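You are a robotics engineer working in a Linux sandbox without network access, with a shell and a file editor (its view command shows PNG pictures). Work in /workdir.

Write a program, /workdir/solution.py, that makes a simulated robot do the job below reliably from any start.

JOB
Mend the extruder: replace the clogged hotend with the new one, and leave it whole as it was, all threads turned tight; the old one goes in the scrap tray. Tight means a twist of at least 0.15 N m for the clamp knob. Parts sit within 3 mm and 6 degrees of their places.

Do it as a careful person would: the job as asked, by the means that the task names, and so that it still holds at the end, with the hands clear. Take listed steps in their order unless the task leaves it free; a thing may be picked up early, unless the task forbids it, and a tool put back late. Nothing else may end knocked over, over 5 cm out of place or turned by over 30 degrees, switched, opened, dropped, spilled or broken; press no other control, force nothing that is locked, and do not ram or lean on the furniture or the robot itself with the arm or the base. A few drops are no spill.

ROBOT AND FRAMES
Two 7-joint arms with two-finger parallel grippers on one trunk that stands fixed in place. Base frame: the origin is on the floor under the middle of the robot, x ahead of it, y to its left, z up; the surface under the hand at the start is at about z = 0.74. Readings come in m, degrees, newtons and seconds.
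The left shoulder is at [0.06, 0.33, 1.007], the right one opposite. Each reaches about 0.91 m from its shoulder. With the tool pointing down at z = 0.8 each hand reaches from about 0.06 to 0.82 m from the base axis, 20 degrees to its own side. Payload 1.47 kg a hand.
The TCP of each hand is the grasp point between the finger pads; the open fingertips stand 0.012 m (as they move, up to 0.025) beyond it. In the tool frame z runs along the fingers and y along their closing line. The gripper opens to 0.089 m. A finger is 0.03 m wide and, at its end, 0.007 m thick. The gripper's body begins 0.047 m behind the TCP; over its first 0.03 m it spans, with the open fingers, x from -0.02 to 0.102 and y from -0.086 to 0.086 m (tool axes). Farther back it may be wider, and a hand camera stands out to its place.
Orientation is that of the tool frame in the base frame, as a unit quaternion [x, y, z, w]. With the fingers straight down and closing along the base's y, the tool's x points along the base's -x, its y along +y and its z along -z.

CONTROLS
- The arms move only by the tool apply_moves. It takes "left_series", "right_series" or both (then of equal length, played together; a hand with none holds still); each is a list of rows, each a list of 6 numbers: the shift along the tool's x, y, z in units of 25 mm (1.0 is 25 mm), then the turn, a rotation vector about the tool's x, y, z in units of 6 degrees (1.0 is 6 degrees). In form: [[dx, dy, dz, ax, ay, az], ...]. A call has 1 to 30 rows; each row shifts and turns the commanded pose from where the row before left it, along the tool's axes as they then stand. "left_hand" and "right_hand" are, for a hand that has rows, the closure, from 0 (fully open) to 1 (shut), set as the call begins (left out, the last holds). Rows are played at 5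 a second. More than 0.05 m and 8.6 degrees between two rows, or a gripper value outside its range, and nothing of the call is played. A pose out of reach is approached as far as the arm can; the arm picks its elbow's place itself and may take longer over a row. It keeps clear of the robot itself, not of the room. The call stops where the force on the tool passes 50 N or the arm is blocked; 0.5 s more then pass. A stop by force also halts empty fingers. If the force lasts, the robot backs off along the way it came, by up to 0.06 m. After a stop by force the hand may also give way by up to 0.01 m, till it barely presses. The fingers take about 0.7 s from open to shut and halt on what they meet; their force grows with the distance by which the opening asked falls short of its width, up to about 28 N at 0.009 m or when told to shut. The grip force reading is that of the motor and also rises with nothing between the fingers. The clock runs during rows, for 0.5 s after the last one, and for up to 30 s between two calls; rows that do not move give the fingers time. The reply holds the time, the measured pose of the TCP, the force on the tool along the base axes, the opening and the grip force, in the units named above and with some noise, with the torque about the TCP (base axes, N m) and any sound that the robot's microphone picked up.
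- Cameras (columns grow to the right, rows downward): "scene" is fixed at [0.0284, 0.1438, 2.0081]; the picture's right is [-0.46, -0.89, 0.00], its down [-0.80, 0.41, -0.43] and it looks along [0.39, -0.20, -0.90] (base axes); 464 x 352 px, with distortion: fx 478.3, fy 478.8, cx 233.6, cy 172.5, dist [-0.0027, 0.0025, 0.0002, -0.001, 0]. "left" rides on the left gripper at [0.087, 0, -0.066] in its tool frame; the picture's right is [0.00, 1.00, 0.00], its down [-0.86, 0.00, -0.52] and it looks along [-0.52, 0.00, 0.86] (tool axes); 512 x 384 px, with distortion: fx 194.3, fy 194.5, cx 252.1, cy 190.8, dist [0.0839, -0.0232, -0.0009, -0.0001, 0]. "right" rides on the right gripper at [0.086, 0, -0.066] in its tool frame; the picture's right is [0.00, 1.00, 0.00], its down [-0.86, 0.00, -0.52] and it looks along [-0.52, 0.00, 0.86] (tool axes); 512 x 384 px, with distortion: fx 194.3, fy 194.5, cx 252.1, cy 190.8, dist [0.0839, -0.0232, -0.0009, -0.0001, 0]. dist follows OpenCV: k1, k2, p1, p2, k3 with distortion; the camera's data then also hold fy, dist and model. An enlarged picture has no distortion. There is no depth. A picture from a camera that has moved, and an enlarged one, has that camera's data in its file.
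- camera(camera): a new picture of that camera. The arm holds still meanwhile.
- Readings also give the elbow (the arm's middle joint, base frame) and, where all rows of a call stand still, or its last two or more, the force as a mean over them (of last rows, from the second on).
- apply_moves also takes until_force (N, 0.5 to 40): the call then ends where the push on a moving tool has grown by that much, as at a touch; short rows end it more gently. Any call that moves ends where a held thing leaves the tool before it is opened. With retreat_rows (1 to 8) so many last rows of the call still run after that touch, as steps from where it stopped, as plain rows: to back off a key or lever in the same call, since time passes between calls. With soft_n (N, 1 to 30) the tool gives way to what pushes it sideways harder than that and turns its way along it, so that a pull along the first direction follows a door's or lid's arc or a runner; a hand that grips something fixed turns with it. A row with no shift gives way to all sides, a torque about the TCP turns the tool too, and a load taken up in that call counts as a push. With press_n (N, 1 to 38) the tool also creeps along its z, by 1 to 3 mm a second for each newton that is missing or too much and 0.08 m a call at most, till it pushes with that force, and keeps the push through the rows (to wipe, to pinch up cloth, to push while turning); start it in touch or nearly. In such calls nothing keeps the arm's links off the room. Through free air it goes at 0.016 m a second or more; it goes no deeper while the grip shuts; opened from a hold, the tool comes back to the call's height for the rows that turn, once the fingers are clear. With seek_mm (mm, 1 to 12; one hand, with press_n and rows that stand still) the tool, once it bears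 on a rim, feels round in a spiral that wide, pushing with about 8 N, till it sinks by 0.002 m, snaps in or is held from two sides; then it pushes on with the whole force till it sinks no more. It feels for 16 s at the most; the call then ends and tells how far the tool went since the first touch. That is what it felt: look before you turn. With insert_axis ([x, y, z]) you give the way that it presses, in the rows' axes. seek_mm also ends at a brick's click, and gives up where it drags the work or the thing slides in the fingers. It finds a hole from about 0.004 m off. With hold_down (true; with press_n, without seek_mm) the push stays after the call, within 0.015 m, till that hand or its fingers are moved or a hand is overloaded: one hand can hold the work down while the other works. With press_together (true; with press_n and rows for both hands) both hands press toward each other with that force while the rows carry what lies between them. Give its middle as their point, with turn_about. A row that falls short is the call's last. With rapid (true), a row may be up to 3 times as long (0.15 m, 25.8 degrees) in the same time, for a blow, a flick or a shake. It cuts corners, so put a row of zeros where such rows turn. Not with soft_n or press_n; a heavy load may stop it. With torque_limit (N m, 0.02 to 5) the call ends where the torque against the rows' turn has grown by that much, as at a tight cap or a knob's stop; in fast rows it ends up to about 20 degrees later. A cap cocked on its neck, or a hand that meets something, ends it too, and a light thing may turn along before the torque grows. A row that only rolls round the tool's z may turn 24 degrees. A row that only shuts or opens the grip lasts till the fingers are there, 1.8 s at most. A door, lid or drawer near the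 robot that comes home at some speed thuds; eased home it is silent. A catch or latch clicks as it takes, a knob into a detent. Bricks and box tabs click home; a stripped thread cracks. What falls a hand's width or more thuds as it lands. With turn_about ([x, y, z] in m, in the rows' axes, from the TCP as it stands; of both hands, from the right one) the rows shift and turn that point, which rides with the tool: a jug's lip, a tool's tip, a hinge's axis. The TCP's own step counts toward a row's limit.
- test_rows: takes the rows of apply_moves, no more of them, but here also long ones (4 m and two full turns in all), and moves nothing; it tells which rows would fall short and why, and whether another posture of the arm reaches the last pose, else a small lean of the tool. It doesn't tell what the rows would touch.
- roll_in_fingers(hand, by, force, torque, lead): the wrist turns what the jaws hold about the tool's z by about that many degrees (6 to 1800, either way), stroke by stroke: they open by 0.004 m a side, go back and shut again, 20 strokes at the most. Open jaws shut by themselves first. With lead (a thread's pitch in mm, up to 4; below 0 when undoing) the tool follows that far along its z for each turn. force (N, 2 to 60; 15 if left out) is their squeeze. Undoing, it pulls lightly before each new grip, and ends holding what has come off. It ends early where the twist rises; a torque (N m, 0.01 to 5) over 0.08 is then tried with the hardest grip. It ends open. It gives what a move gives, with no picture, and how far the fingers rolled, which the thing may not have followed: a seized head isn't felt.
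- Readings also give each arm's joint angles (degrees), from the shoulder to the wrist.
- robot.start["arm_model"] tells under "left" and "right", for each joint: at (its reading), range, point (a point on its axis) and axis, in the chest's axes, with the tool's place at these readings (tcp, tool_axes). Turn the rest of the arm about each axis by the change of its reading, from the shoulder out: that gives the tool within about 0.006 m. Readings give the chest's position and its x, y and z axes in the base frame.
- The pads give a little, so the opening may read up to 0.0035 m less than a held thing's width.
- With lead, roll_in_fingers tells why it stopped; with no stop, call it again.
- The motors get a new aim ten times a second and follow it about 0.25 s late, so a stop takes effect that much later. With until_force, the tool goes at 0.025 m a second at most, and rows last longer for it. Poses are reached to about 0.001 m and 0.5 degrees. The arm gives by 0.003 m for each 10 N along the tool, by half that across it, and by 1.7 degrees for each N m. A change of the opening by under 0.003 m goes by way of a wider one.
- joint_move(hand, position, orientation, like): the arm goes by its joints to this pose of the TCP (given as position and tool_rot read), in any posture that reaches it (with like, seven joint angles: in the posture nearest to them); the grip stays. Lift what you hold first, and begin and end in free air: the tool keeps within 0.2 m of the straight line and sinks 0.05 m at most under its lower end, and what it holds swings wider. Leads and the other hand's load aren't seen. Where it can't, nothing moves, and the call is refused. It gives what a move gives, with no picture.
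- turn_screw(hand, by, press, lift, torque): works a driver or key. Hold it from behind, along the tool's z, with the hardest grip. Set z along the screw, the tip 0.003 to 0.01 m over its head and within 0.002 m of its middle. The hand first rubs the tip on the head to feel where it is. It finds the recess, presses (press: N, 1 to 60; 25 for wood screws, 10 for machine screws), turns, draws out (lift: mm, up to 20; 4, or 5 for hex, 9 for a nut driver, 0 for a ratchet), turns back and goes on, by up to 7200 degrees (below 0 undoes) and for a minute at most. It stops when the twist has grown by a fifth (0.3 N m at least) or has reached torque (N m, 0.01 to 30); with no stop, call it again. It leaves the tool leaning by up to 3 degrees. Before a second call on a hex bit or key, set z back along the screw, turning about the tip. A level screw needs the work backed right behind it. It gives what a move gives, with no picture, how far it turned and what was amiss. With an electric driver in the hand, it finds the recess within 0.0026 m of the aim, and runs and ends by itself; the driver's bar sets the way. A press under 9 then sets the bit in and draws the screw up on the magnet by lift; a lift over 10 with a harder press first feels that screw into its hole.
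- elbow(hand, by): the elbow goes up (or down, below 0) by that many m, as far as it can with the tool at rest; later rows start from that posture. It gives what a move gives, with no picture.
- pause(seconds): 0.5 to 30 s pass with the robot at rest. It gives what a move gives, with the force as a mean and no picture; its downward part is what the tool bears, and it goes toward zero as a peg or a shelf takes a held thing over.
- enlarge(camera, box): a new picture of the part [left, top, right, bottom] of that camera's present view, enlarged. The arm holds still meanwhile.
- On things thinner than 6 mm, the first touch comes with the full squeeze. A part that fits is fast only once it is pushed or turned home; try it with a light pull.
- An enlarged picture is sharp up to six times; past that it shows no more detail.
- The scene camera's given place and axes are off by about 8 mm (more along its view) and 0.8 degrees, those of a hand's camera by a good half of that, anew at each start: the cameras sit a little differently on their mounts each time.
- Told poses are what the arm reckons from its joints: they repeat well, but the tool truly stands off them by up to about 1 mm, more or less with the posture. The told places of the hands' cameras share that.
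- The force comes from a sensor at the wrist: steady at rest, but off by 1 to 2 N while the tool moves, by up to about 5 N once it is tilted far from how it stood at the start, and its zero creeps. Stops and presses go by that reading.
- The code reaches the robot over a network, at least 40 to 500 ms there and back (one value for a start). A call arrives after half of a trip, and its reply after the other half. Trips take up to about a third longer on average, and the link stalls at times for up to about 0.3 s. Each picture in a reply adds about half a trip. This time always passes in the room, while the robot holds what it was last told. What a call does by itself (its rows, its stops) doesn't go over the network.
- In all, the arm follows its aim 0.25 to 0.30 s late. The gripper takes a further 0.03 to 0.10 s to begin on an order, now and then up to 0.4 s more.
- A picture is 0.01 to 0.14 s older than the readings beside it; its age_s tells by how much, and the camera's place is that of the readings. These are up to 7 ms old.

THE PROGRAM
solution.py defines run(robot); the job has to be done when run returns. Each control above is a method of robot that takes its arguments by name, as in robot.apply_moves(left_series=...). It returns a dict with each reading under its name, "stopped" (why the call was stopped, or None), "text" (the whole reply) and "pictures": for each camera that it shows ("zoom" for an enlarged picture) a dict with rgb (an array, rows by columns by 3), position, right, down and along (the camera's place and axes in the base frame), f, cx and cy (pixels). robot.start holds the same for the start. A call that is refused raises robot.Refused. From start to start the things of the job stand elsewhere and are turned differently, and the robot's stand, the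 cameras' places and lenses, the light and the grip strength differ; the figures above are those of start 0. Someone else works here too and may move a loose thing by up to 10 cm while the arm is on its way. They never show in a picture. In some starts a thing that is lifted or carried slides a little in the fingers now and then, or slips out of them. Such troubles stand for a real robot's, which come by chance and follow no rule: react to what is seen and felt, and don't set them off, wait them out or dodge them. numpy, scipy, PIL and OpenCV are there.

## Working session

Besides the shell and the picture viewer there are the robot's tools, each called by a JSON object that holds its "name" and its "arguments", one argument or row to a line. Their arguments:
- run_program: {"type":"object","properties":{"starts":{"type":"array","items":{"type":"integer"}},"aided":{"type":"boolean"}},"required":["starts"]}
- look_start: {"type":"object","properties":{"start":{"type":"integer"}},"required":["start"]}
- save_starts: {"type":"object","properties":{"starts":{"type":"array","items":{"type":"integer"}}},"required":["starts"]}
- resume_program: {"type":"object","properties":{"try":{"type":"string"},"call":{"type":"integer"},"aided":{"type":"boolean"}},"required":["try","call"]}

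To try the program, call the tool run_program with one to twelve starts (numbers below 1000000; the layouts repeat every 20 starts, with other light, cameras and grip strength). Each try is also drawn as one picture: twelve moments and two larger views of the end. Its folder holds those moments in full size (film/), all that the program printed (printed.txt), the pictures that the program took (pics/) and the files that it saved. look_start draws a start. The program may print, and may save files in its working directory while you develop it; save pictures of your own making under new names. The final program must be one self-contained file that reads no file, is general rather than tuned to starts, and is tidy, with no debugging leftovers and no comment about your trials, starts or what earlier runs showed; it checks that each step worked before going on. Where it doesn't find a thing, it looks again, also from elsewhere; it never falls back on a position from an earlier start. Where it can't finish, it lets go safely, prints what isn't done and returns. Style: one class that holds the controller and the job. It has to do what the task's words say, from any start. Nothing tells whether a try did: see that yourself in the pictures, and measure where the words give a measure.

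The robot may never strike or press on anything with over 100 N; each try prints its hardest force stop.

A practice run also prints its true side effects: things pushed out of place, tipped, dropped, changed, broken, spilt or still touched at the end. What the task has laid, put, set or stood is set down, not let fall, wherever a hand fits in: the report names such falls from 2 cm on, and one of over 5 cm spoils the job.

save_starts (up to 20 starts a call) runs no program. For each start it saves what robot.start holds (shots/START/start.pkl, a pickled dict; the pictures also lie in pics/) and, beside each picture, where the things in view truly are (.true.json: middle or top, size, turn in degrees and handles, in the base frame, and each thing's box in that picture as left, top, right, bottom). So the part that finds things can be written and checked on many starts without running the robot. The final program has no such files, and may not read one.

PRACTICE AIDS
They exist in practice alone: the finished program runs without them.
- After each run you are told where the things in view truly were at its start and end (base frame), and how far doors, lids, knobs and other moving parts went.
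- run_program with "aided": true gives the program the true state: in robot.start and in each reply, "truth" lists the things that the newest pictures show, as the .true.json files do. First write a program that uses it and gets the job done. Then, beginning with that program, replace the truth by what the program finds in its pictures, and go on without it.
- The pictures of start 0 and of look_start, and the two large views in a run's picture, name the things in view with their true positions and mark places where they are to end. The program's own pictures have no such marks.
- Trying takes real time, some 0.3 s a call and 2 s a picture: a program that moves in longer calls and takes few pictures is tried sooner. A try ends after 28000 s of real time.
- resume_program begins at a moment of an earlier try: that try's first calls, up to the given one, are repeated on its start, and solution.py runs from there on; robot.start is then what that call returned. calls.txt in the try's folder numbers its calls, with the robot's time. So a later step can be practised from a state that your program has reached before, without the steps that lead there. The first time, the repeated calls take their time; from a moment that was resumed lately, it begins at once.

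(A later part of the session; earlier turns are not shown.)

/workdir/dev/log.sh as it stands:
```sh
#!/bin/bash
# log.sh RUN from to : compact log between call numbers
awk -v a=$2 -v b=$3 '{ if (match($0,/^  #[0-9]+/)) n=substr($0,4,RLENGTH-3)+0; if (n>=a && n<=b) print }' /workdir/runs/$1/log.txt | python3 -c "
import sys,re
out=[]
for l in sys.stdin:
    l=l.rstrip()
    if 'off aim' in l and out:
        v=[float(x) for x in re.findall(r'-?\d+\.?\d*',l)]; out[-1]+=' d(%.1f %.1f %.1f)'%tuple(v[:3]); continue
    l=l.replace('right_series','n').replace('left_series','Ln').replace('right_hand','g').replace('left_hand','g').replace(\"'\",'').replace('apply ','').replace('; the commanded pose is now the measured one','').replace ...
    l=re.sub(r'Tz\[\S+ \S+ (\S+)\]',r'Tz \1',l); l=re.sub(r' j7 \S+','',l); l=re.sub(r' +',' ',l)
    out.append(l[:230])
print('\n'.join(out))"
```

```bash
cd /workdir/runs; grep -H "1049\.\|1050\." 013_*/log.txt 012_*/log.txt | grep right_series | sed -e 's/apply.*} //' | cut -c1-140 | head -40; cat 013_start27/printed.txt | head -20; cd ../dev;  ./log.sh 013_start27 95 175 | cut -c1-170
```

```text
013_start27/log.txt:  #111 t285 p[320.4, -269.8, 1050.8] j7 88.5 ely -0.07 F[-0.7, -0.7, -0.2] Tz[0.08, -0.1, 0.0] gap36.0/0.0  
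013_start32/log.txt:  #113 t281 p[319.4, -269.3, 1050.5] j7 140.9 ely -0.37 F[0.6, -0.4, 0.1] Tz[0.04, 0.1, 0.01] gap35.8/0.0  
012_start24/log.txt:  #111 t258 p[318.5, -319.8, 1050.0] j7 89.0 ely -0.06 F[-0.1, -0.1, -0.1] Tz[0.02, -0.01, -0.01] gap36.0/0.0  
012_start27/log.txt:  #112 t277 p[319.2, -269.2, 1049.9] j7 87.4 ely -0.07 F[-0.1, -0.2, -0.3] Tz[0.01, -0.01, -0.02] gap36.0/0.0  
012_start29/log.txt:  #114 t271 p[320.1, -291.4, 1050.0] j7 87.2 ely -0.06 F[0.0, 0.3, 0.1] Tz[-0.05, -0.01, 0.0] gap36.1/0.0  
012_start32/log.txt:  #113 t286 p[319.6, -271.3, 1049.4] j7 150.9 ely -0.43 F[0.2, -0.2, 0.2] Tz[0.02, 0.04, 0.01] gap35.8/0.0  
SLID old hotend True [-2  0  3  0  1  0] (call 108)
SLID old hotend True [  1   0   1   0   0 180] (call 143)
The left knob bears a twist of 0.21 N m.
The right knob bears a twist of 0.22 N m.
The extruder is mended, and the old hotend lies in the scrap tray.
 #95 t254 {uf: 12 n: 6} p[619.0 -164.6 804.6] ely -0.17 F[-0.5 -0.4 -0.3] Tz 0.0 gap80.0/28.0 d(0.3 -0.5 -0.1)
> put right clamp aside (after call 95)
> set_aside right clamp right (after call 95)
 #96 t258 {n: 15} p[545.4 -35.5 786.7] ely -0.14 F[-0.5 -0.6 0.0] Tz 0.0 gap80.0/28.0 d(0.4 -0.2 0.6)
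> see_held right clamp (after call 97)
 fit(0.0s) clamp #97: edge 0.99 cover 0.94 [545.2 -35.5 749.1 | 85.9 -0.1 0.1]
< see_held True
> lower right (after call 97)
 #98 t261 {uf: 2.5 n: 11} p[545.8 -35.2 759.5] ely -0.13 F[-0.6 -0.5 0.0] Tz -0.01 gap80.0/28.0 STOP row 10 : the force on the tool changed by as much as was asked; the c
< lower 0.0009724526437373537
 #99 t262 {g: 0.0 n: 1} p[545.8 -35.2 759.4] ely -0.13 F[-0.5 -0.4 0.0] Tz 0.0 gap88.8/0.0 mean[-0.52 -0.39 -0.11] d(0.0 0.0 -0.1)
> come_to clamp aside (after call 99)
 #100 t264 {g: 0.0 n: 7} p[545.2 -35.3 837.2] ely -0.15 F[-0.6 -0.4 0.0] Tz -0.01 gap88.8/0.0 d(-0.4 -0.1 -0.8)
> see right clamp (after call 100)
 fit(0.0s) clamp #101: edge 1.00 cover 0.92 [545.7 -34.7 721.1 | 85.7 0.0 -0.0]
< see True
> is_at clamp aside (after call 101)
< is_at True
> bring old hotend tray (after call 101)
> come_to old hotend tray (after call 101)
 #102 t266 {g: 0.595 n: 7} p[611.0 -189.2 837.8] ely -0.18 F[-0.3 -0.2 0.0] Tz -0.01 gap36.4/0.0 d(0.5 -0.5 -0.2)
> see right old hotend (after call 102)
 fit(0.1s) body #103: edge 0.82 cover 0.80 [619.5 -164.4 741.1 | 71.3 -0.1 -0.1]
 fit(0.2s) old hotend #103: edge 0.94 cover 0.83 [619.5 -164.2 740.6 | 70.8 -0.7 0.2]
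< see True
> is_at old hotend tray (after call 103)
< is_at False
> pick right old hotend (after call 103)
> lower right (after call 103)
 #104 t270 {uf: 4 n: 13} p[610.7 -188.7 777.0] ely -0.17 F[-0.5 -0.6 -0.1] Tz -0.01 gap36.4/0.0 d(-0.4 -0.0 -0.1)
< lower -0.00012744737962044894
 #105 t271 {g: 0.887 n: 1} p[611.9 -187.6 779.8] ely -0.17 F[-1.6 -0.4 4.5] Tz 0.0 gap22.0/28.0 mean[-1.36 -0.38 3.02] d(0.8 1.1 2.7)
 #106 t273 {uf: 12 n: 6} p[611.2 -188.5 805.0] ely -0.17 F[-0.2 -0.2 -0.2] Tz -0.01 gap22.0/28.0 d(0.1 0.2 0.9)
> put right old hotend tray (after call 106)
> set_aside right old hotend left (after call 106)
 #107 t277 {n: 17} p[444.9 -175.2 799.8] ely -0.20 F[-0.7 -0.5 -0.6] Tz -0.02 gap22.0/28.0 d(-0.1 -0.3 0.3)
> see_held right old hotend (after call 108)
 fit(0.2s) old hotend #108: edge 0.88 cover 0.92 [462.3 -160.0 760.0 | 40.7 0.2 -0.0]
SLID old hotend True [-2 0 3 0 1 0] (call 108)
< see_held True
> lower right (after call 108)
 #109 t280 {uf: 2.5 n: 11} p[446.0 -174.5 771.7] ely -0.18 F[-0.4 -0.6 0.3] Tz -0.01 gap22.0/28.0 STOP row 10 : the force on the tool changed by as much as was asked; the
< lower -7.360960504221303e-05
 #110 t281 {g: 0.595 n: 1} p[445.9 -174.5 771.7] ely -0.18 F[-0.5 -0.5 -0.4] Tz -0.01 gap36.0/0.0 mean[-0.35 -0.53 -0.29] d(-0.1 0.0 0.2)
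> come_to old hotend tray (after call 110)
> calibrate left (after call 110)
 #111 t285 {rapid: True n: 16} p[320.4 -269.8 1050.8] ely -0.07 F[-0.7 -0.7 -0.2] Tz 0.0 gap36.0/0.0 d(0.4 0.2 0.8)
 #112 t288 {g: 0.0 Ln: 14} p[578.4 180.8 859.7] ely 0.28 F[0.1 -0.8 -0.1] Tz -0.01 gap88.8/0.0 d(1.1 -0.0 -0.3)
 fit(0.1s) tray #113: edge 0.68 cover 0.89 [582.5 180.8 741.3 | -0.9 1.4 -0.9]
 search(0.7s) tray #113: edge 0.69 cover 0.88 [581.4 181.0 742.0 | -0.8 0.9 -1.0]
 fit(0.1s) tray #113: edge 0.67 cover 0.88 [581.6 181.0 741.8 | -0.8 0.9 -0.9]
 #115 t292 {g: 0.0 rapid: True Ln: 8} p[581.1 201.6 840.3] ely 0.26 F[0.2 -0.7 -0.1] Tz -0.01 gap88.8/0.0 d(0.9 0.4 0.3)
 fit(0.1s) tray #116: edge 0.33 cover 0.74 [580.9 179.7 748.0 | -0.1 -0.3 -0.0]
 search(0.7s) tray #116: edge 0.82 cover 0.86 [574.2 187.5 741.7 | -0.3 0.1 0.3]
 fit(0.1s) tray #116: edge 0.81 cover 0.86 [574.2 187.5 741.7 | -0.3 0.2 0.4]
 #118 t296 {g: 0.0 rapid: True Ln: 8} p[594.5 188.7 840.5] ely 0.23 F[0.1 -0.5 -0.2] Tz -0.01 gap88.8/0.0 d(0.3 -0.3 0.5)
 fit(0.1s) tray #119: edge 0.37 cover 0.82 [572.4 185.3 745.7 | -0.5 -0.3 0.0]
 search(0.7s) tray #119: edge 0.76 cover 0.87 [569.3 181.4 742.9 | -0.3 0.2 0.0]
 fit(0.1s) tray #119: edge 0.74 cover 0.86 [569.3 181.4 742.9 | -0.3 0.2 0.0]
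 #121 t299 {g: 0.0 rapid: True Ln: 8} p[570.1 171.8 860.1] ely 0.19 F[0.2 -0.8 0.0] Tz 0.0 gap88.8/0.0 d(0.1 0.4 0.1)
 fit(0.1s) tray #122: edge 0.38 cover 0.86 [570.5 180.0 747.0 | -0.2 0.0 -0.1]
 search(0.7s) tray #122: edge 0.79 cover 0.93 [575.1 176.0 742.8 | 179.6 -0.3 -0.6]
 fit(0.1s) tray #122: edge 0.80 cover 0.93 [575.1 176.0 742.8 | 179.6 -0.3 -0.6]
> solve_camera left tray (after call 123)
 camera left [-2.11 -7.61 3.61 -0.36 0.23 -0.07] 3.29
< solve_camera 0.003288548180398101
 #124 t305 {g: 0.0 rapid: True Ln: 20} p[563.5 180.4 859.7] ely 0.28 F[0.1 -0.5 0.0] Tz -0.01 gap88.8/0.0 d(0.3 0.2 -0.3)
 fit(0.1s) tray #125: edge 0.38 cover 0.83 [575.9 181.0 741.7 | 179.0 -0.9 -0.2]
 search(0.8s) tray #125: edge 0.71 cover 0.87 [581.2 180.7 741.9 | -0.9 0.6 -1.1]
 fit(0.1s) tray #125: edge 0.71 cover 0.87 [581.2 180.7 741.9 | -0.9 0.6 -1.1]
 #127 t309 {g: 0.0 rapid: True Ln: 8} p[580.3 200.5 840.5] ely 0.25 F[0.1 -0.6 -0.1] Tz -0.01 gap88.8/0.0 d(0.4 -0.4 0.5)
 fit(0.1s) tray #128: edge 0.33 cover 0.73 [581.1 179.6 748.3 | -0.1 -0.2 -0.0]
 search(0.7s) tray #128: edge 0.82 cover 0.87 [574.3 187.7 741.8 | -0.3 0.1 0.3]
 fit(0.1s) tray #128: edge 0.81 cover 0.87 [574.3 187.7 741.7 | -0.3 0.2 0.3]
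 #130 t312 {g: 0.0 rapid: True Ln: 8} p[594.4 189.0 839.9] ely 0.22 F[0.3 -0.6 0.0] Tz 0.0 gap88.8/0.0 d(0.1 -0.2 -0.1)
 fit(0.1s) tray #131: edge 0.27 cover 0.80 [573.1 186.7 746.2 | 0.1 -0.3 -0.2]
 search(0.7s) tray #131: edge 0.76 cover 0.87 [569.4 181.5 743.0 | -0.3 0.2 0.1]
 fit(0.1s) tray #131: edge 0.76 cover 0.87 [569.4 181.5 743.0 | -0.3 0.2 0.0]
 #133 t316 {g: 0.0 rapid: True Ln: 8} p[570.0 172.2 860.5] ely 0.18 F[0.1 -0.7 0.1] Tz -0.01 gap88.8/0.0 d(-0.1 0.7 0.5)
 fit(0.1s) tray #134: edge 0.70 cover 0.93 [573.8 175.2 739.7 | -0.2 -1.3 -0.7]
 fit(0.1s) tray #134: edge 0.78 cover 0.92 [574.9 175.8 742.9 | -0.4 0.3 0.6]
> solve_camera left tray (after call 135)
 camera left [-1.48 -6.2 -1.15 0.01 0.55 -0.37] 0.51
< solve_camera 0.0005062108472710929
 #136 t321 {g: 0.595 rapid: True Ln: 17} p[443.5 -176.0 837.3] ely 0.14 F[0.1 -1.0 0.3] Tz -0.01 gap35.6/0.0 d(-0.7 -0.2 -0.7)
> see left old hotend (after call 136)
 fit(0.2s) old hotend #137: edge 0.95 cover 0.84 [463.0 -157.6 732.4 | 41.5 -0.1 0.0]
< see True
> is_at old hotend tray (after call 137)
< is_at False
> pick left old hotend (after call 137)
> lower left (after call 137)
 #138 t325 {uf: 4 Ln: 15} p[443.5 -174.3 768.2] ely 0.13 F[0.2 -0.7 0.1] Tz 0.0 gap35.6/0.0 d(-0.3 0.2 -0.7)
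< lower -0.0006636243346451742
 #139 t326 {g: 0.887 Ln: 1} p[443.4 -174.2 768.2] ely 0.13 F[0.1 -0.7 0.2] Tz -0.01 gap22.0/28.0 mean[0.1 -0.75 0.22] d(-0.4 0.3 -0.7)
 #140 t328 {uf: 12 Ln: 6} p[443.3 -174.1 796.4] ely 0.13 F[0.2 -0.8 -0.4] Tz -0.01 gap22.0/28.0 d(-0.5 0.4 0.1)
> put left old hotend tray (after call 140)
> scrap left old hotend (after call 140)
 #141 t335 {Ln: 30} p[573.9 179.9 811.8] ely 0.25 F[0.3 -0.9 -0.4] Tz -0.01 gap22.0/27.0 d(-0.6 -0.3 -0.4)
 fit(0.1s) tray #142: edge 0.85 cover 0.88 [574.2 181.5 740.0 | 0.2 0.0 0.1]
> see_held left old hotend (after call 143)
 fit(0.2s) old hotend #143: edge 0.86 cover 0.34 [581.7 203.3 774.8 | 71.3 -0.8 -0.2]
 fit(0.1s) old hotend #143: edge 0.15 cover 0.58 [582.1 205.8 795.9 | 71.2 -0.3 -0.3]
 fit(0.1s) old hotend #143: edge 0.17 cover 0.59 [580.9 202.1 794.8 | 71.4 4.5 -0.2]
 fit(0.1s) old hotend #143: edge 0.16 cover 0.62 [584.5 210.7 790.3 | 71.4 -0.3 -0.3]
 fit(0.1s) old hotend #143: edge 0.16 cover 0.63 [583.9 209.0 787.6 | 71.4 3.6 -0.3]
SLID old hotend True [ 1 0 1 0 0 180] (call 143)
< see_held True
> lower left (after call 143)
 #144 t339 {uf: 2.5 Ln: 13} p[574.9 181.7 775.1] ely 0.24 F[0.3 -0.9 0.0] Tz -0.02 gap22.0/28.0 STOP row 12 (left hand): the force on the tool changed by as much as was a
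 #145 t340 {uf: 2.5 Ln: 4} p[575.1 181.7 775.1] ely 0.24 F[0.4 -0.8 0.3] Tz -0.02 gap22.0/28.0 STOP row 3 (left hand): the force on the tool changed by as much as was ask
< lower 0.001715488334198434
 #146 t341 {g: 0.595 Ln: 1} p[575.0 181.7 775.0] ely 0.24 F[0.2 -0.9 -0.1] Tz -0.01 gap36.0/0.0 mean[0.23 -0.81 -0.04] d(-0.1 0.0 0.1)
> come_to old hotend tray (after call 146)
 #147 t343 {g: 0.595 Ln: 7} p[574.6 180.5 838.4] ely 0.26 F[0.2 -0.6 -0.2] Tz -0.01 gap36.0/0.0 d(0.2 0.1 0.4)
> see left old hotend (after call 147)
 fit(0.2s) old hotend #148: edge 0.84 cover 0.34 [583.1 205.9 736.5 | 71.5 -0.1 0.0]
 search(1.2s) old hotend #148: edge 0.84 cover 0.34 [583.1 206.0 736.3 | 71.5 -0.1 0.1]
< see True
> is_at old hotend tray (after call 148)
< is_at True
> bring new hotend seat (after call 148)
> come_to new hotend seat (after call 148)
 #149 t349 {Ln: 15} p[348.3 418.1 1049.7] ely 0.42 F[0.0 -0.9 -0.2] Tz 0.0 gap36.0/0.0 d(-1.7 -1.9 -0.3)
 #150 t353 {g: 0.595 n: 18} p[672.9 -3.4 837.7] ely -0.12 F[-0.3 -0.3 -0.4] Tz -0.01 gap36.0/0.0 d(0.7 -0.8 -0.3)
> see right new hotend (after call 150)
 fit(0.2s) new hotend #151: edge 0.73 cover 0.87 [659.7 -26.8 731.8 | -103.7 -0.0 -0.0]
< see True
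> is_at new hotend seat (after call 151)
< is_at False
> pick right new hotend (after call 151)
> lower right (after call 151)
 #152 t357 {uf: 4 n: 16} p[665.7 -1.6 768.4] ely -0.10 F[-0.3 -0.5 -0.5] Tz -0.01 gap36.0/0.0 d(-0.0 0.4 -0.5)
< lower -0.00046362433464519626
 #153 t358 {g: 0.887 n: 1} p[665.7 -1.5 768.7] ely -0.10 F[-0.1 -0.5 -0.4] Tz -0.01 gap22.0/28.0 mean[-0.18 -0.59 -0.42] d(-0.0 0.5 -0.2)
 #154 t360 {uf: 12 n: 6} p[666.0 -2.0 796.8] ely -0.11 F[-0.3 -0.3 -0.8] Tz -0.02 gap22.0/28.0 d(0.3 0.0 -0.0)
> put right new hotend seat (after call 154)
> seat right new hotend (after call 154)
 #155 t364 {rapid: True n: 16} p[611.6 -189.2 825.8] ely -0.11 F[0.0 -0.1 -0.7] Tz -0.01 gap22.0/28.0 d(0.4 -0.1 -0.8)
> line_up right new hotend (after call 155)
> see_held right new hotend (after call 156)
 fit(0.2s) new hotend #156: edge 0.84 cover 0.68 [619.2 -165.2 789.3 | 71.2 -0.4 -0.1]
< see_held True
 fit(0.1s) body #156: edge 0.72 cover 0.87 [618.8 -165.1 740.4 | 70.9 -0.1 0.0]
< line_up True
> lower right (after call 156)
 #157 t366 {uf: 3 n: 5} p[611.2 -188.8 804.0] ely -0.10 F[-0.1 -0.7 -0.7] Tz -0.02 gap22.0/28.0 d(0.1 0.1 -0.3)
< lower -0.00034962393974558026
> line_up right new hotend (after call 157)
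> see_held right new hotend (after call 158)
 fit(0.2s) new hotend #158: edge 0.90 cover 0.71 [619.2 -165.4 767.5 | 70.7 -0.3 -0.2]
< see_held True
 fit(0.1s) body #158: edge 0.76 cover 0.84 [618.7 -165.2 740.8 | 70.9 -0.1 0.0]
< line_up True
> lower right (after call 158)
 #159 t369 {uf: 3 n: 9} p[611.0 -189.1 779.3] ely -0.10 F[0.0 -0.1 -0.2] Tz 0.0 gap22.0/28.0 STOP row 9 : the force on the tool changed by as much as was asked; the comma
 #160 t370 {uf: 3 n: 3} p[610.9 -188.9 779.5] ely -0.10 F[-0.4 -0.2 -0.1] Tz -0.01 gap22.0/27.0 STOP row 2 : the force on the tool changed by as much as was asked; the co
< lower 0.003162495702620949
> put right new hotend seat (after call 160)
> seat right new hotend (after call 160)
 #161 t372 {n: 6} p[611.3 -187.9 826.7] ely -0.11 F[-0.4 -0.5 -0.9] Tz -0.01 gap22.0/28.0 d(0.3 0.6 0.2)
> line_up right new hotend (after call 161)
> see_held right new hotend (after call 162)
 fit(0.2s) new hotend #162: edge 0.86 cover 0.66 [618.5 -164.6 789.7 | 71.4 0.4 0.2]
< see_held True
 fit(0.1s) body #162: edge 0.75 cover 0.86 [618.9 -165.2 740.4 | 70.9 -0.1 0.0]
< line_up True
> lower right (after call 162)
 #163 t374 {uf: 3 n: 6} p[612.0 -188.6 804.1] ely -0.10 F[-0.6 -0.6 -0.5] Tz -0.02 gap22.0/28.0 d(0.7 0.1 -0.5)
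< lower -0.0004552100874704035
> line_up right new hotend (after call 163)
> see_held right new hotend (after call 164)
 fit(0.2s) new hotend #164: edge 0.90 cover 0.62 [619.3 -165.4 767.7 | 70.8 -0.2 -0.0]
< see_held True
 fit(0.1s) body #164: edge 0.77 cover 0.83 [618.7 -165.4 740.7 | 70.9 -0.1 0.0]
< line_up True
> lower right (after call 164)
 #165 t377 {uf: 3 n: 9} p[611.5 -187.6 779.4] ely -0.10 F[-0.7 -0.4 0.0] Tz -0.02 gap22.0/28.0 STOP row 9 : the force on the tool changed by as much as was asked; the com
 #166 t378 {uf: 3 n: 3} p[611.1 -188.7 779.5] ely -0.10 F[0.4 -0.5 -0.5] Tz -0.03 gap22.0/28.0 STOP row 2 : the force on the tool changed by as much as was asked; the com
< lower 0.0033479313653512754
> put right new hotend seat (after call 166)
> set_aside right new hotend right (after call 166)
 #167 t383 {n: 18} p[671.1 -340.4 796.2] ely -0.17 F[-0.3 -0.5 -0.9] Tz -0.02 gap22.0/28.0 d(0.5 0.0 -0.2)
> see_held right new hotend (after call 168)
 fit(0.2s) new hotend #168: edge 0.88 cover 0.80 [684.2 -320.0 759.2 | 56.2 0.1 0.1]
< see_held True
> lower right (after call 168)
 #169 t386 {uf: 2.5 n: 11} p[670.3 -340.0 768.8] ely -0.17 F[-0.5 -0.4 -0.1] Tz -0.01 gap22.0/28.0 STOP row 10 : the force on the tool changed by as much as was asked; th
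< lower -0.00015689498766546794
 #170 t387 {g: 0.595 n: 1} p[670.2 -340.0 768.7] ely -0.17 F[-0.4 -0.3 -0.6] Tz -0.01 gap36.0/0.0 mean[-0.36 -0.49 -0.4] d(-0.1 0.0 -0.2)
> come_to new hotend seat (after call 170)
 #171 t389 {g: 0.595 n: 7} p[668.8 -341.2 837.6] ely -0.17 F[-0.4 -0.7 -0.8] Tz -0.01 gap36.0/0.0 d(-0.5 -0.5 -0.4)
> see right new hotend (after call 171)
 fit(0.2s) new hotend #172: edge 0.82 cover 0.83 [683.9 -318.9 731.8 | 56.4 -0.0 0.0]
< see True
> is_at new hotend seat (after call 172)
< is_at False
> pick right new hotend (after call 172)
> lower right (after call 172)
 #173 t393 {uf: 4 n: 15} p[669.9 -340.4 770.0] ely -0.17 F[-0.2 -0.5 -0.6] Tz -0.01 gap36.0/0.0 d(0.1 -0.2 1.1)
< lower 0.0011363756653548496
 #174 t394 {g: 0.887 n: 1} p[669.8 -340.5 770.0] ely -0.17 F[-0.2 -0.6 -0.3] Tz -0.02 gap22.0/28.0 mean[-0.13 -0.51 -0.37] d(0.0 -0.3 1.1)
 #175 t396 {uf: 12 n: 6} p[669.6 -340.5 799.2] ely -0.17 F[-0.6 -0.5 -0.7] Tz -0.02 gap22.0/28.0 d(-0.2 -0.3 1.1)
> put right new hotend seat (after call 175)
> seat right new hotend (after call 175)
```

```bash
cd /workdir/dev; ./log.sh 013_start27 175 200 | cut -c1-170; for s in 32 33 40 41; do echo == $s; ./log.sh 013_start$s 100 215 | awk '/pick right old/,/put right old/ {print} /put right new/,/bring clamp/ {print}' | grep -v "^>\|^< see\|^< line\|fit(" | cut -c1-130; done
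```

```text
 #175 t396 {uf: 12 n: 6} p[669.6 -340.5 799.2] ely -0.17 F[-0.6 -0.5 -0.7] Tz -0.02 gap22.0/28.0 d(-0.2 -0.3 1.1)
> put right new hotend seat (after call 175)
> seat right new hotend (after call 175)
 #176 t400 {n: 14} p[610.0 -189.1 828.8] ely -0.11 F[-0.2 -0.5 -0.9] Tz -0.01 gap22.0/28.0 d(-0.2 0.7 0.9)
> line_up right new hotend (after call 176)
> see_held right new hotend (after call 177)
 fit(0.2s) new hotend #177: edge 0.85 cover 0.64 [618.1 -165.6 791.2 | 70.8 -0.4 -0.0]
< see_held True
 fit(0.1s) body #177: edge 0.72 cover 0.86 [619.2 -165.6 740.6 | 71.0 -0.0 0.0]
< line_up True
> lower right (after call 177)
 #178 t402 {uf: 3 n: 6} p[611.5 -189.5 805.7] ely -0.11 F[-0.3 -0.8 -1.0] Tz -0.02 gap22.0/28.0 d(0.2 -0.6 0.2)
< lower 0.00016921110575962572
> line_up right new hotend (after call 178)
> see_held right new hotend (after call 179)
 fit(0.2s) new hotend #179: edge 0.88 cover 0.66 [619.1 -165.5 767.5 | 71.2 0.1 0.2]
< see_held True
 fit(0.1s) body #179: edge 0.78 cover 0.85 [619.2 -165.1 740.7 | 70.9 -0.1 -0.0]
< line_up True
> lower right (after call 179)
 #180 t405 {uf: 3 n: 9} p[611.5 -189.8 779.2] ely -0.10 F[-0.5 -0.5 -0.1] Tz -0.02 gap22.0/28.0 STOP row 9 : the force on the tool changed by as much as was asked; the co
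 #181 t406 {uf: 3 n: 2} p[611.2 -189.5 779.2] ely -0.10 F[-0.5 -0.6 0.3] Tz -0.02 gap22.0/28.0 STOP row 2 : the force on the tool changed by as much as was asked; the com
< lower 0.0013230217513118259
 #182 t407 {g: 0.595 n: 1} p[611.2 -189.5 779.2] ely -0.10 F[-0.2 -0.6 -0.5] Tz -0.01 gap36.0/0.0 mean[-0.33 -0.57 -0.33] d(0.0 0.0 0.2)
> come_to new hotend seat (after call 182)
 #183 t409 {g: 0.595 n: 6} p[611.1 -188.9 838.5] ely -0.11 F[-0.4 -0.7 -0.7] Tz -0.02 gap36.0/0.0 d(0.2 0.4 0.5)
> see right new hotend (after call 183)
 fit(0.1s) body #184: edge 0.79 cover 0.82 [619.8 -165.0 741.3 | 71.1 -0.1 -0.1]
 fit(0.2s) new hotend #184: edge 0.90 cover 0.84 [619.7 -164.7 741.2 | 70.4 -0.7 0.3]
< see True
> is_at new hotend seat (after call 184)
< is_at True
> bring clamp seat (after call 184)
> come_to clamp seat (after call 184)
 #185 t412 {g: 0.0 n: 7} p[545.3 -34.2 839.2] ely -0.09 F[-0.3 -0.6 -0.4] Tz -0.02 gap88.8/0.0 d(-0.4 0.5 1.2)
> see right clamp (after call 185)
 fit(0.0s) clamp #186: edge 0.99 cover 0.92 [545.8 -34.4 721.1 | 85.8 0.0 0.0]
< see True
> is_at clamp seat (after call 186)
< is_at False
> pick right clamp (after call 186)
> lower right (after call 186)
 #187 t416 {uf: 4 n: 17} p[545.6 -34.0 758.2] ely -0.07 F[-0.7 -0.5 -0.4] Tz -0.01 gap88.8/0.0 d(-0.2 0.4 0.5)
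< lower 0.0004687332335977512
 #188 t417 {g: 0.234 n: 1} p[545.7 -34.0 758.5] ely -0.07 F[-0.4 -0.5 0.1] Tz -0.02 gap80.0/28.0 mean[-0.49 -0.53 -0.05] d(-0.1 0.4 0.8)
 #189 t419 {uf: 12 n: 6} p[546.2 -34.8 787.3] ely -0.07 F[-0.6 -0.6 -0.5] Tz -0.03 gap80.0/28.0 d(0.4 -0.4 0.8)
> put right clamp seat (after call 189)
> seat right clamp (after call 189)
 #190 t422 {n: 13} p[620.3 -164.8 817.1] ely -0.11 F[-0.3 -0.5 -0.6] Tz -0.02 gap80.0/28.0 d(0.5 -0.1 0.7)
> line_up right clamp (after call 190)
> see_held right clamp (after call 191)
 fit(0.1s) clamp #191: edge 0.97 cover 0.96 [619.1 -165.9 779.8 | 71.5 -0.0 0.1]
< see_held True
 fit(0.1s) body #191: edge 0.78 cover 0.84 [618.9 -165.3 740.8 | 71.0 0.0 -0.0]
< line_up True
> lower right (after call 191)
 #192 t424 {uf: 3 n: 3} p[620.5 -164.7 805.4] ely -0.11 F[-0.4 -0.6 -0.5] Tz -0.02 gap80.0/28.0 d(0.5 -0.6 0.4)
< lower 0.00037381419924653603
> line_up right clamp (after call 192)
> see_held right clamp (after call 193)
 fit(0.0s) clamp #193: edge 0.97 cover 0.97 [619.6 -165.8 767.7 | 71.0 0.0 0.1]
< see_held True
 fit(0.1s) body #193: edge 0.84 cover 0.84 [619.0 -165.5 740.6 | 71.0 -0.1 -0.0]
< line_up True
> lower right (after call 193)
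 #194 t426 {uf: 3 n: 9} p[619.9 -163.9 800.6] ely -0.11 F[-0.4 -0.3 -0.7] Tz -0.03 gap80.0/28.0 STOP row 3 : the force on the tool changed by as much as was asked; the co
 #195 t428 {uf: 3 n: 8} p[620.4 -165.1 777.9] ely -0.10 F[-0.6 -0.5 0.3] Tz -0.02 gap80.0/28.0 STOP row 8 : the force on the tool changed by as much as was asked; the com
< lower 0.0004640425196934528
 #196 t429 {g: 0.0 n: 1} p[620.4 -165.1 777.9] ely -0.10 F[-0.4 -0.5 -0.4] Tz -0.01 gap88.8/0.0 mean[-0.42 -0.5 -0.22] d(0.0 0.0 0.2)
> come_to clamp seat (after call 196)
 #197 t431 {g: 0.0 n: 7} p[618.5 -165.3 838.3] ely -0.11 F[-0.3 -0.5 -0.3] Tz -0.03 gap88.8/0.0 d(-0.5 0.2 0.3)
> see right clamp (after call 197)
 fit(0.1s) body #198: edge 0.78 cover 0.82 [619.4 -165.0 740.4 | 70.9 -0.2 0.0]
 fit(0.1s) clamp #198: edge 0.88 cover 0.94 [620.0 -164.9 741.2 | 71.0 -0.6 -0.2]
< see True
> is_at clamp seat (after call 198)
< is_at True
> bring shroud seat (after call 198)
> come_to shroud seat (after call 198)
 #199 t434 {g: 0.302 n: 6} p[518.4 -271.1 838.5] ely -0.11 F[-0.2 -0.1 -0.3] Tz -0.03 gap62.0/0.0 d(0.4 -0.6 0.5)
> see right shroud (after call 199)
 fit(0.1s) shroud #200: edge 0.83 cover 0.89 [527.5 -243.4 731.9 | 70.5 -0.0 -0.0]
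< see True
> is_at shroud seat (after call 200)
< is_at False
> pick right shroud (after call 200)
> lower right (after call 200)
== 32
 #106 t265 {uf: 4 n: 13} p[620.6 -210.1 776.4] ely -0.23 F[0.8 -0.2 0.4] Tz 0.0 gap35.8/0.0 d(0.7 -0.3 -0.5)
< lower -0.00045415147743543827
 #107 t266 {g: 0.887 n: 1} p[621.5 -209.7 779.2] ely -0.23 F[0.6 0.0 4.0] Tz -0.01 gap22.1/28.0 mean[0.35 -0.19 3.07] d(1.6 0.1 2.
 #108 t268 {uf: 12 n: 6} p[620.2 -209.6 802.9] ely -0.24 F[0.2 -0.4 -0.1] Tz 0.01 gap22.1/28.0 d(0.2 0.2 -0.9)
 #173 t383 {rapid: True n: 11} p[620.0 -210.1 827.3] ely -0.22 F[0.6 0.2 0.3] Tz 0.0 gap22.1/27.0 d(0.3 0.0 0.6)
 search(1.0s) body #174: edge 0.69 cover 0.79 [642.3 -200.7 740.5 | 23.0 -0.0 0.0]
 #175 t386 {uf: 3 n: 6} p[619.1 -210.4 804.0] ely -0.22 F[0.4 -0.2 0.2] Tz 0.01 gap22.1/28.0 d(0.2 -0.7 -0.7)
< lower -0.0006579215135386063
 #177 t390 {uf: 3 n: 9} p[618.8 -209.9 778.2] ely -0.21 F[0.8 -0.3 0.6] Tz 0.01 gap22.1/28.0 STOP row 9 : the force on the tool ch
 #178 t391 {uf: 3 n: 2} p[618.7 -210.1 778.1] ely -0.21 F[0.1 -0.8 1.5] Tz 0.03 gap22.1/28.0 STOP row 2 : the force on the tool ch
< lower 0.0011999971717925328
 #179 t392 {g: 0.595 n: 1} p[618.7 -210.0 778.1] ely -0.21 F[0.9 -0.2 0.6] Tz 0.01 gap35.8/0.0 mean[0.83 -0.24 0.6] d(0.0 0.1 0.8)
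 #180 t394 {g: 0.595 n: 7} p[618.9 -210.2 838.9] ely -0.23 F[0.7 -0.1 0.4] Tz 0.0 gap35.8/0.0 d(0.4 0.5 0.9)
 search(0.9s) body #181: edge 0.70 cover 0.75 [642.5 -200.7 740.3 | 22.9 0.0 -0.1]
< is_at True
== 33
 #106 t264 {uf: 4 n: 13} p[666.0 -101.4 776.4] ely -0.20 F[0.1 0.0 0.2] Tz -0.01 gap36.0/0.0 d(0.2 -1.1 -0.5)
< lower -0.0004554433234712496
 #107 t266 {g: 0.887 n: 1} p[666.5 -100.6 778.5] ely -0.20 F[0.1 0.3 3.3] Tz -0.02 gap22.0/28.0 mean[-0.08 0.09 2.48] d(0.7 -0.3 1
 #108 t267 {uf: 12 n: 6} p[666.2 -100.2 803.9] ely -0.20 F[0.4 -0.1 -0.1] Tz 0.0 gap22.0/28.0 d(0.4 0.1 0.0)
 #146 t336 {rapid: True n: 14} p[666.2 -101.2 826.3] ely -0.20 F[0.0 0.1 0.0] Tz -0.01 gap22.0/28.0 d(0.7 -0.3 -0.2)
 #148 t338 {uf: 3 n: 5} p[666.1 -100.5 804.4] ely -0.20 F[0.0 0.0 0.1] Tz 0.0 gap22.0/28.0 d(-0.1 0.5 -0.7)
< lower -0.0006578994112713676
 #150 t341 {uf: 3 n: 9} p[667.0 -100.4 778.4] ely -0.19 F[0.3 0.1 0.6] Tz 0.0 gap22.0/28.0 STOP row 9 : the force on the tool chan
< lower 0.0009202012016156225
 #151 t342 {g: 0.595 n: 1} p[667.0 -100.4 778.3] ely -0.19 F[-0.1 0.1 0.4] Tz -0.01 gap36.0/0.0 mean[0.08 0.0 0.35] d(0.0 0.0 0.2)
 #152 t344 {g: 0.595 n: 6} p[665.2 -101.1 838.8] ely -0.20 F[-0.1 0.0 0.0] Tz -0.01 gap36.0/0.0 d(-0.7 -0.0 0.8)
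 search(1.0s) body #153: edge 0.64 cover 0.73 [689.2 -90.6 740.5 | 25.2 0.1 -0.0]
< is_at True
== 40
 #114 t278 {uf: 4 n: 13} p[426.1 -115.6 776.1] ely -0.21 F[-0.2 -0.2 0.1] Tz -0.01 gap36.0/0.0 d(0.1 0.5 -0.3)
< lower -0.0003490506385630532
 #115 t279 {g: 0.887 n: 1} p[427.3 -115.4 778.5] ely -0.21 F[-1.2 -1.3 7.3] Tz -0.01 gap22.0/28.0 mean[-0.86 -0.99 5.03] d(1.2 0.7
 #116 t281 {uf: 12 n: 6} p[426.4 -115.7 803.4] ely -0.23 F[0.2 0.0 -0.3] Tz -0.01 gap22.0/28.0 d(0.3 0.4 -0.1)
 #131 t308 {rapid: True n: 11} p[425.7 -116.1 826.2] ely -0.25 F[-0.1 -0.1 -0.5] Tz 0.0 gap22.0/27.0 d(0.1 0.1 -0.5)
 #133 t311 {uf: 3 n: 6} p[427.4 -115.8 804.3] ely -0.23 F[-0.1 0.1 -0.3] Tz 0.01 gap22.0/28.0 d(0.9 -0.2 -0.1)
< lower -0.00010080410420854058
 #135 t314 {uf: 3 n: 9} p[427.0 -115.3 778.3] ely -0.20 F[-0.3 -0.4 0.9] Tz 0.0 gap22.0/28.0 STOP row 9 : the force on the tool ch
 #136 t315 {uf: 3 n: 2} p[427.0 -115.3 778.3] ely -0.20 F[-0.4 -0.2 0.1] Tz -0.01 gap22.0/28.0 STOP row 2 : the force on the tool 
< lower 0.0017868231576971816
 #137 t317 {n: 6} p[426.7 -115.1 826.6] ely -0.25 F[0.0 -0.3 -1.0] Tz -0.01 gap22.0/28.0 d(-0.1 0.3 -0.1)
 #139 t319 {uf: 3 n: 5} p[427.0 -114.8 804.7] ely -0.23 F[-0.2 0.2 -0.6] Tz 0.01 gap22.0/28.0 d(-0.1 0.4 0.0)
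< lower 2.391829338854734e-05
 #141 t322 {uf: 3 n: 9} p[427.1 -115.2 778.1] ely -0.21 F[-0.3 0.1 0.3] Tz 0.0 gap22.0/28.0 STOP row 9 : the force on the tool cha
 #142 t323 {uf: 3 n: 2} p[427.1 -115.2 778.1] ely -0.21 F[-0.5 -0.1 0.4] Tz -0.01 gap22.0/28.0 STOP row 2 : the force on the tool 
< lower 0.0012891784305641973
 #143 t324 {g: 0.595 n: 1} p[427.1 -115.2 778.1] ely -0.21 F[-0.1 0.1 -0.2] Tz 0.0 gap36.0/0.0 mean[-0.28 0.07 -0.31] d(0.0 0.0 0.
 #144 t326 {g: 0.595 n: 7} p[426.5 -114.0 838.4] ely -0.27 F[-0.2 0.2 -0.2] Tz -0.01 gap36.0/0.0 d(-0.6 0.3 0.4)
< is_at True
== 41
 #108 t282 {uf: 4 n: 13} p[618.2 -251.0 775.8] ely -0.21 F[-0.6 0.1 0.0] Tz 0.0 gap35.6/0.0 d(-0.5 -1.1 -0.4)
< lower -0.0004163292754743031
 #109 t283 {g: 0.887 n: 1} p[619.4 -251.0 779.2] ely -0.21 F[-1.2 -0.2 5.6] Tz -0.01 gap22.0/28.0 mean[-1.25 -0.13 4.33] d(0.7 -1.
 #110 t285 {uf: 12 n: 6} p[618.5 -250.1 803.0] ely -0.21 F[-0.5 0.2 -0.2] Tz -0.01 gap22.0/28.0 d(-0.2 -0.2 -0.2)
 #123 t313 {n: 10} p[619.7 -249.6 829.0] ely -0.22 F[-0.5 0.1 -0.3] Tz -0.01 gap22.0/28.0 d(0.8 0.7 1.7)
 #125 t315 {uf: 3 n: 6} p[617.6 -249.6 806.6] ely -0.21 F[-0.5 0.0 0.0] Tz -0.01 gap22.0/28.0 d(0.2 -0.2 1.2)
< lower 0.0012151382699889801
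 #127 t318 {uf: 3 n: 9} p[617.7 -249.3 778.7] ely -0.21 F[-0.5 0.1 0.4] Tz -0.01 gap22.0/28.0 STOP row 9 : the force on the tool c
 #128 t320 {uf: 3 n: 2} p[617.3 -249.3 778.7] ely -0.21 F[-1.1 0.1 0.6] Tz -0.01 gap22.0/28.0 STOP row 2 : the force on the tool c
< lower 0.0012045699966710677
 #129 t321 {g: 0.595 n: 1} p[617.2 -249.3 778.6] ely -0.21 F[-0.7 0.2 0.2] Tz -0.01 gap36.0/0.0 mean[-0.67 0.14 0.25] d(-0.1 0.0 0
 #130 t323 {g: 0.595 n: 6} p[617.2 -249.2 838.0] ely -0.22 F[-0.5 0.1 0.1] Tz -0.01 gap36.0/0.0 d(-0.4 -0.1 0.0)
< is_at True
```

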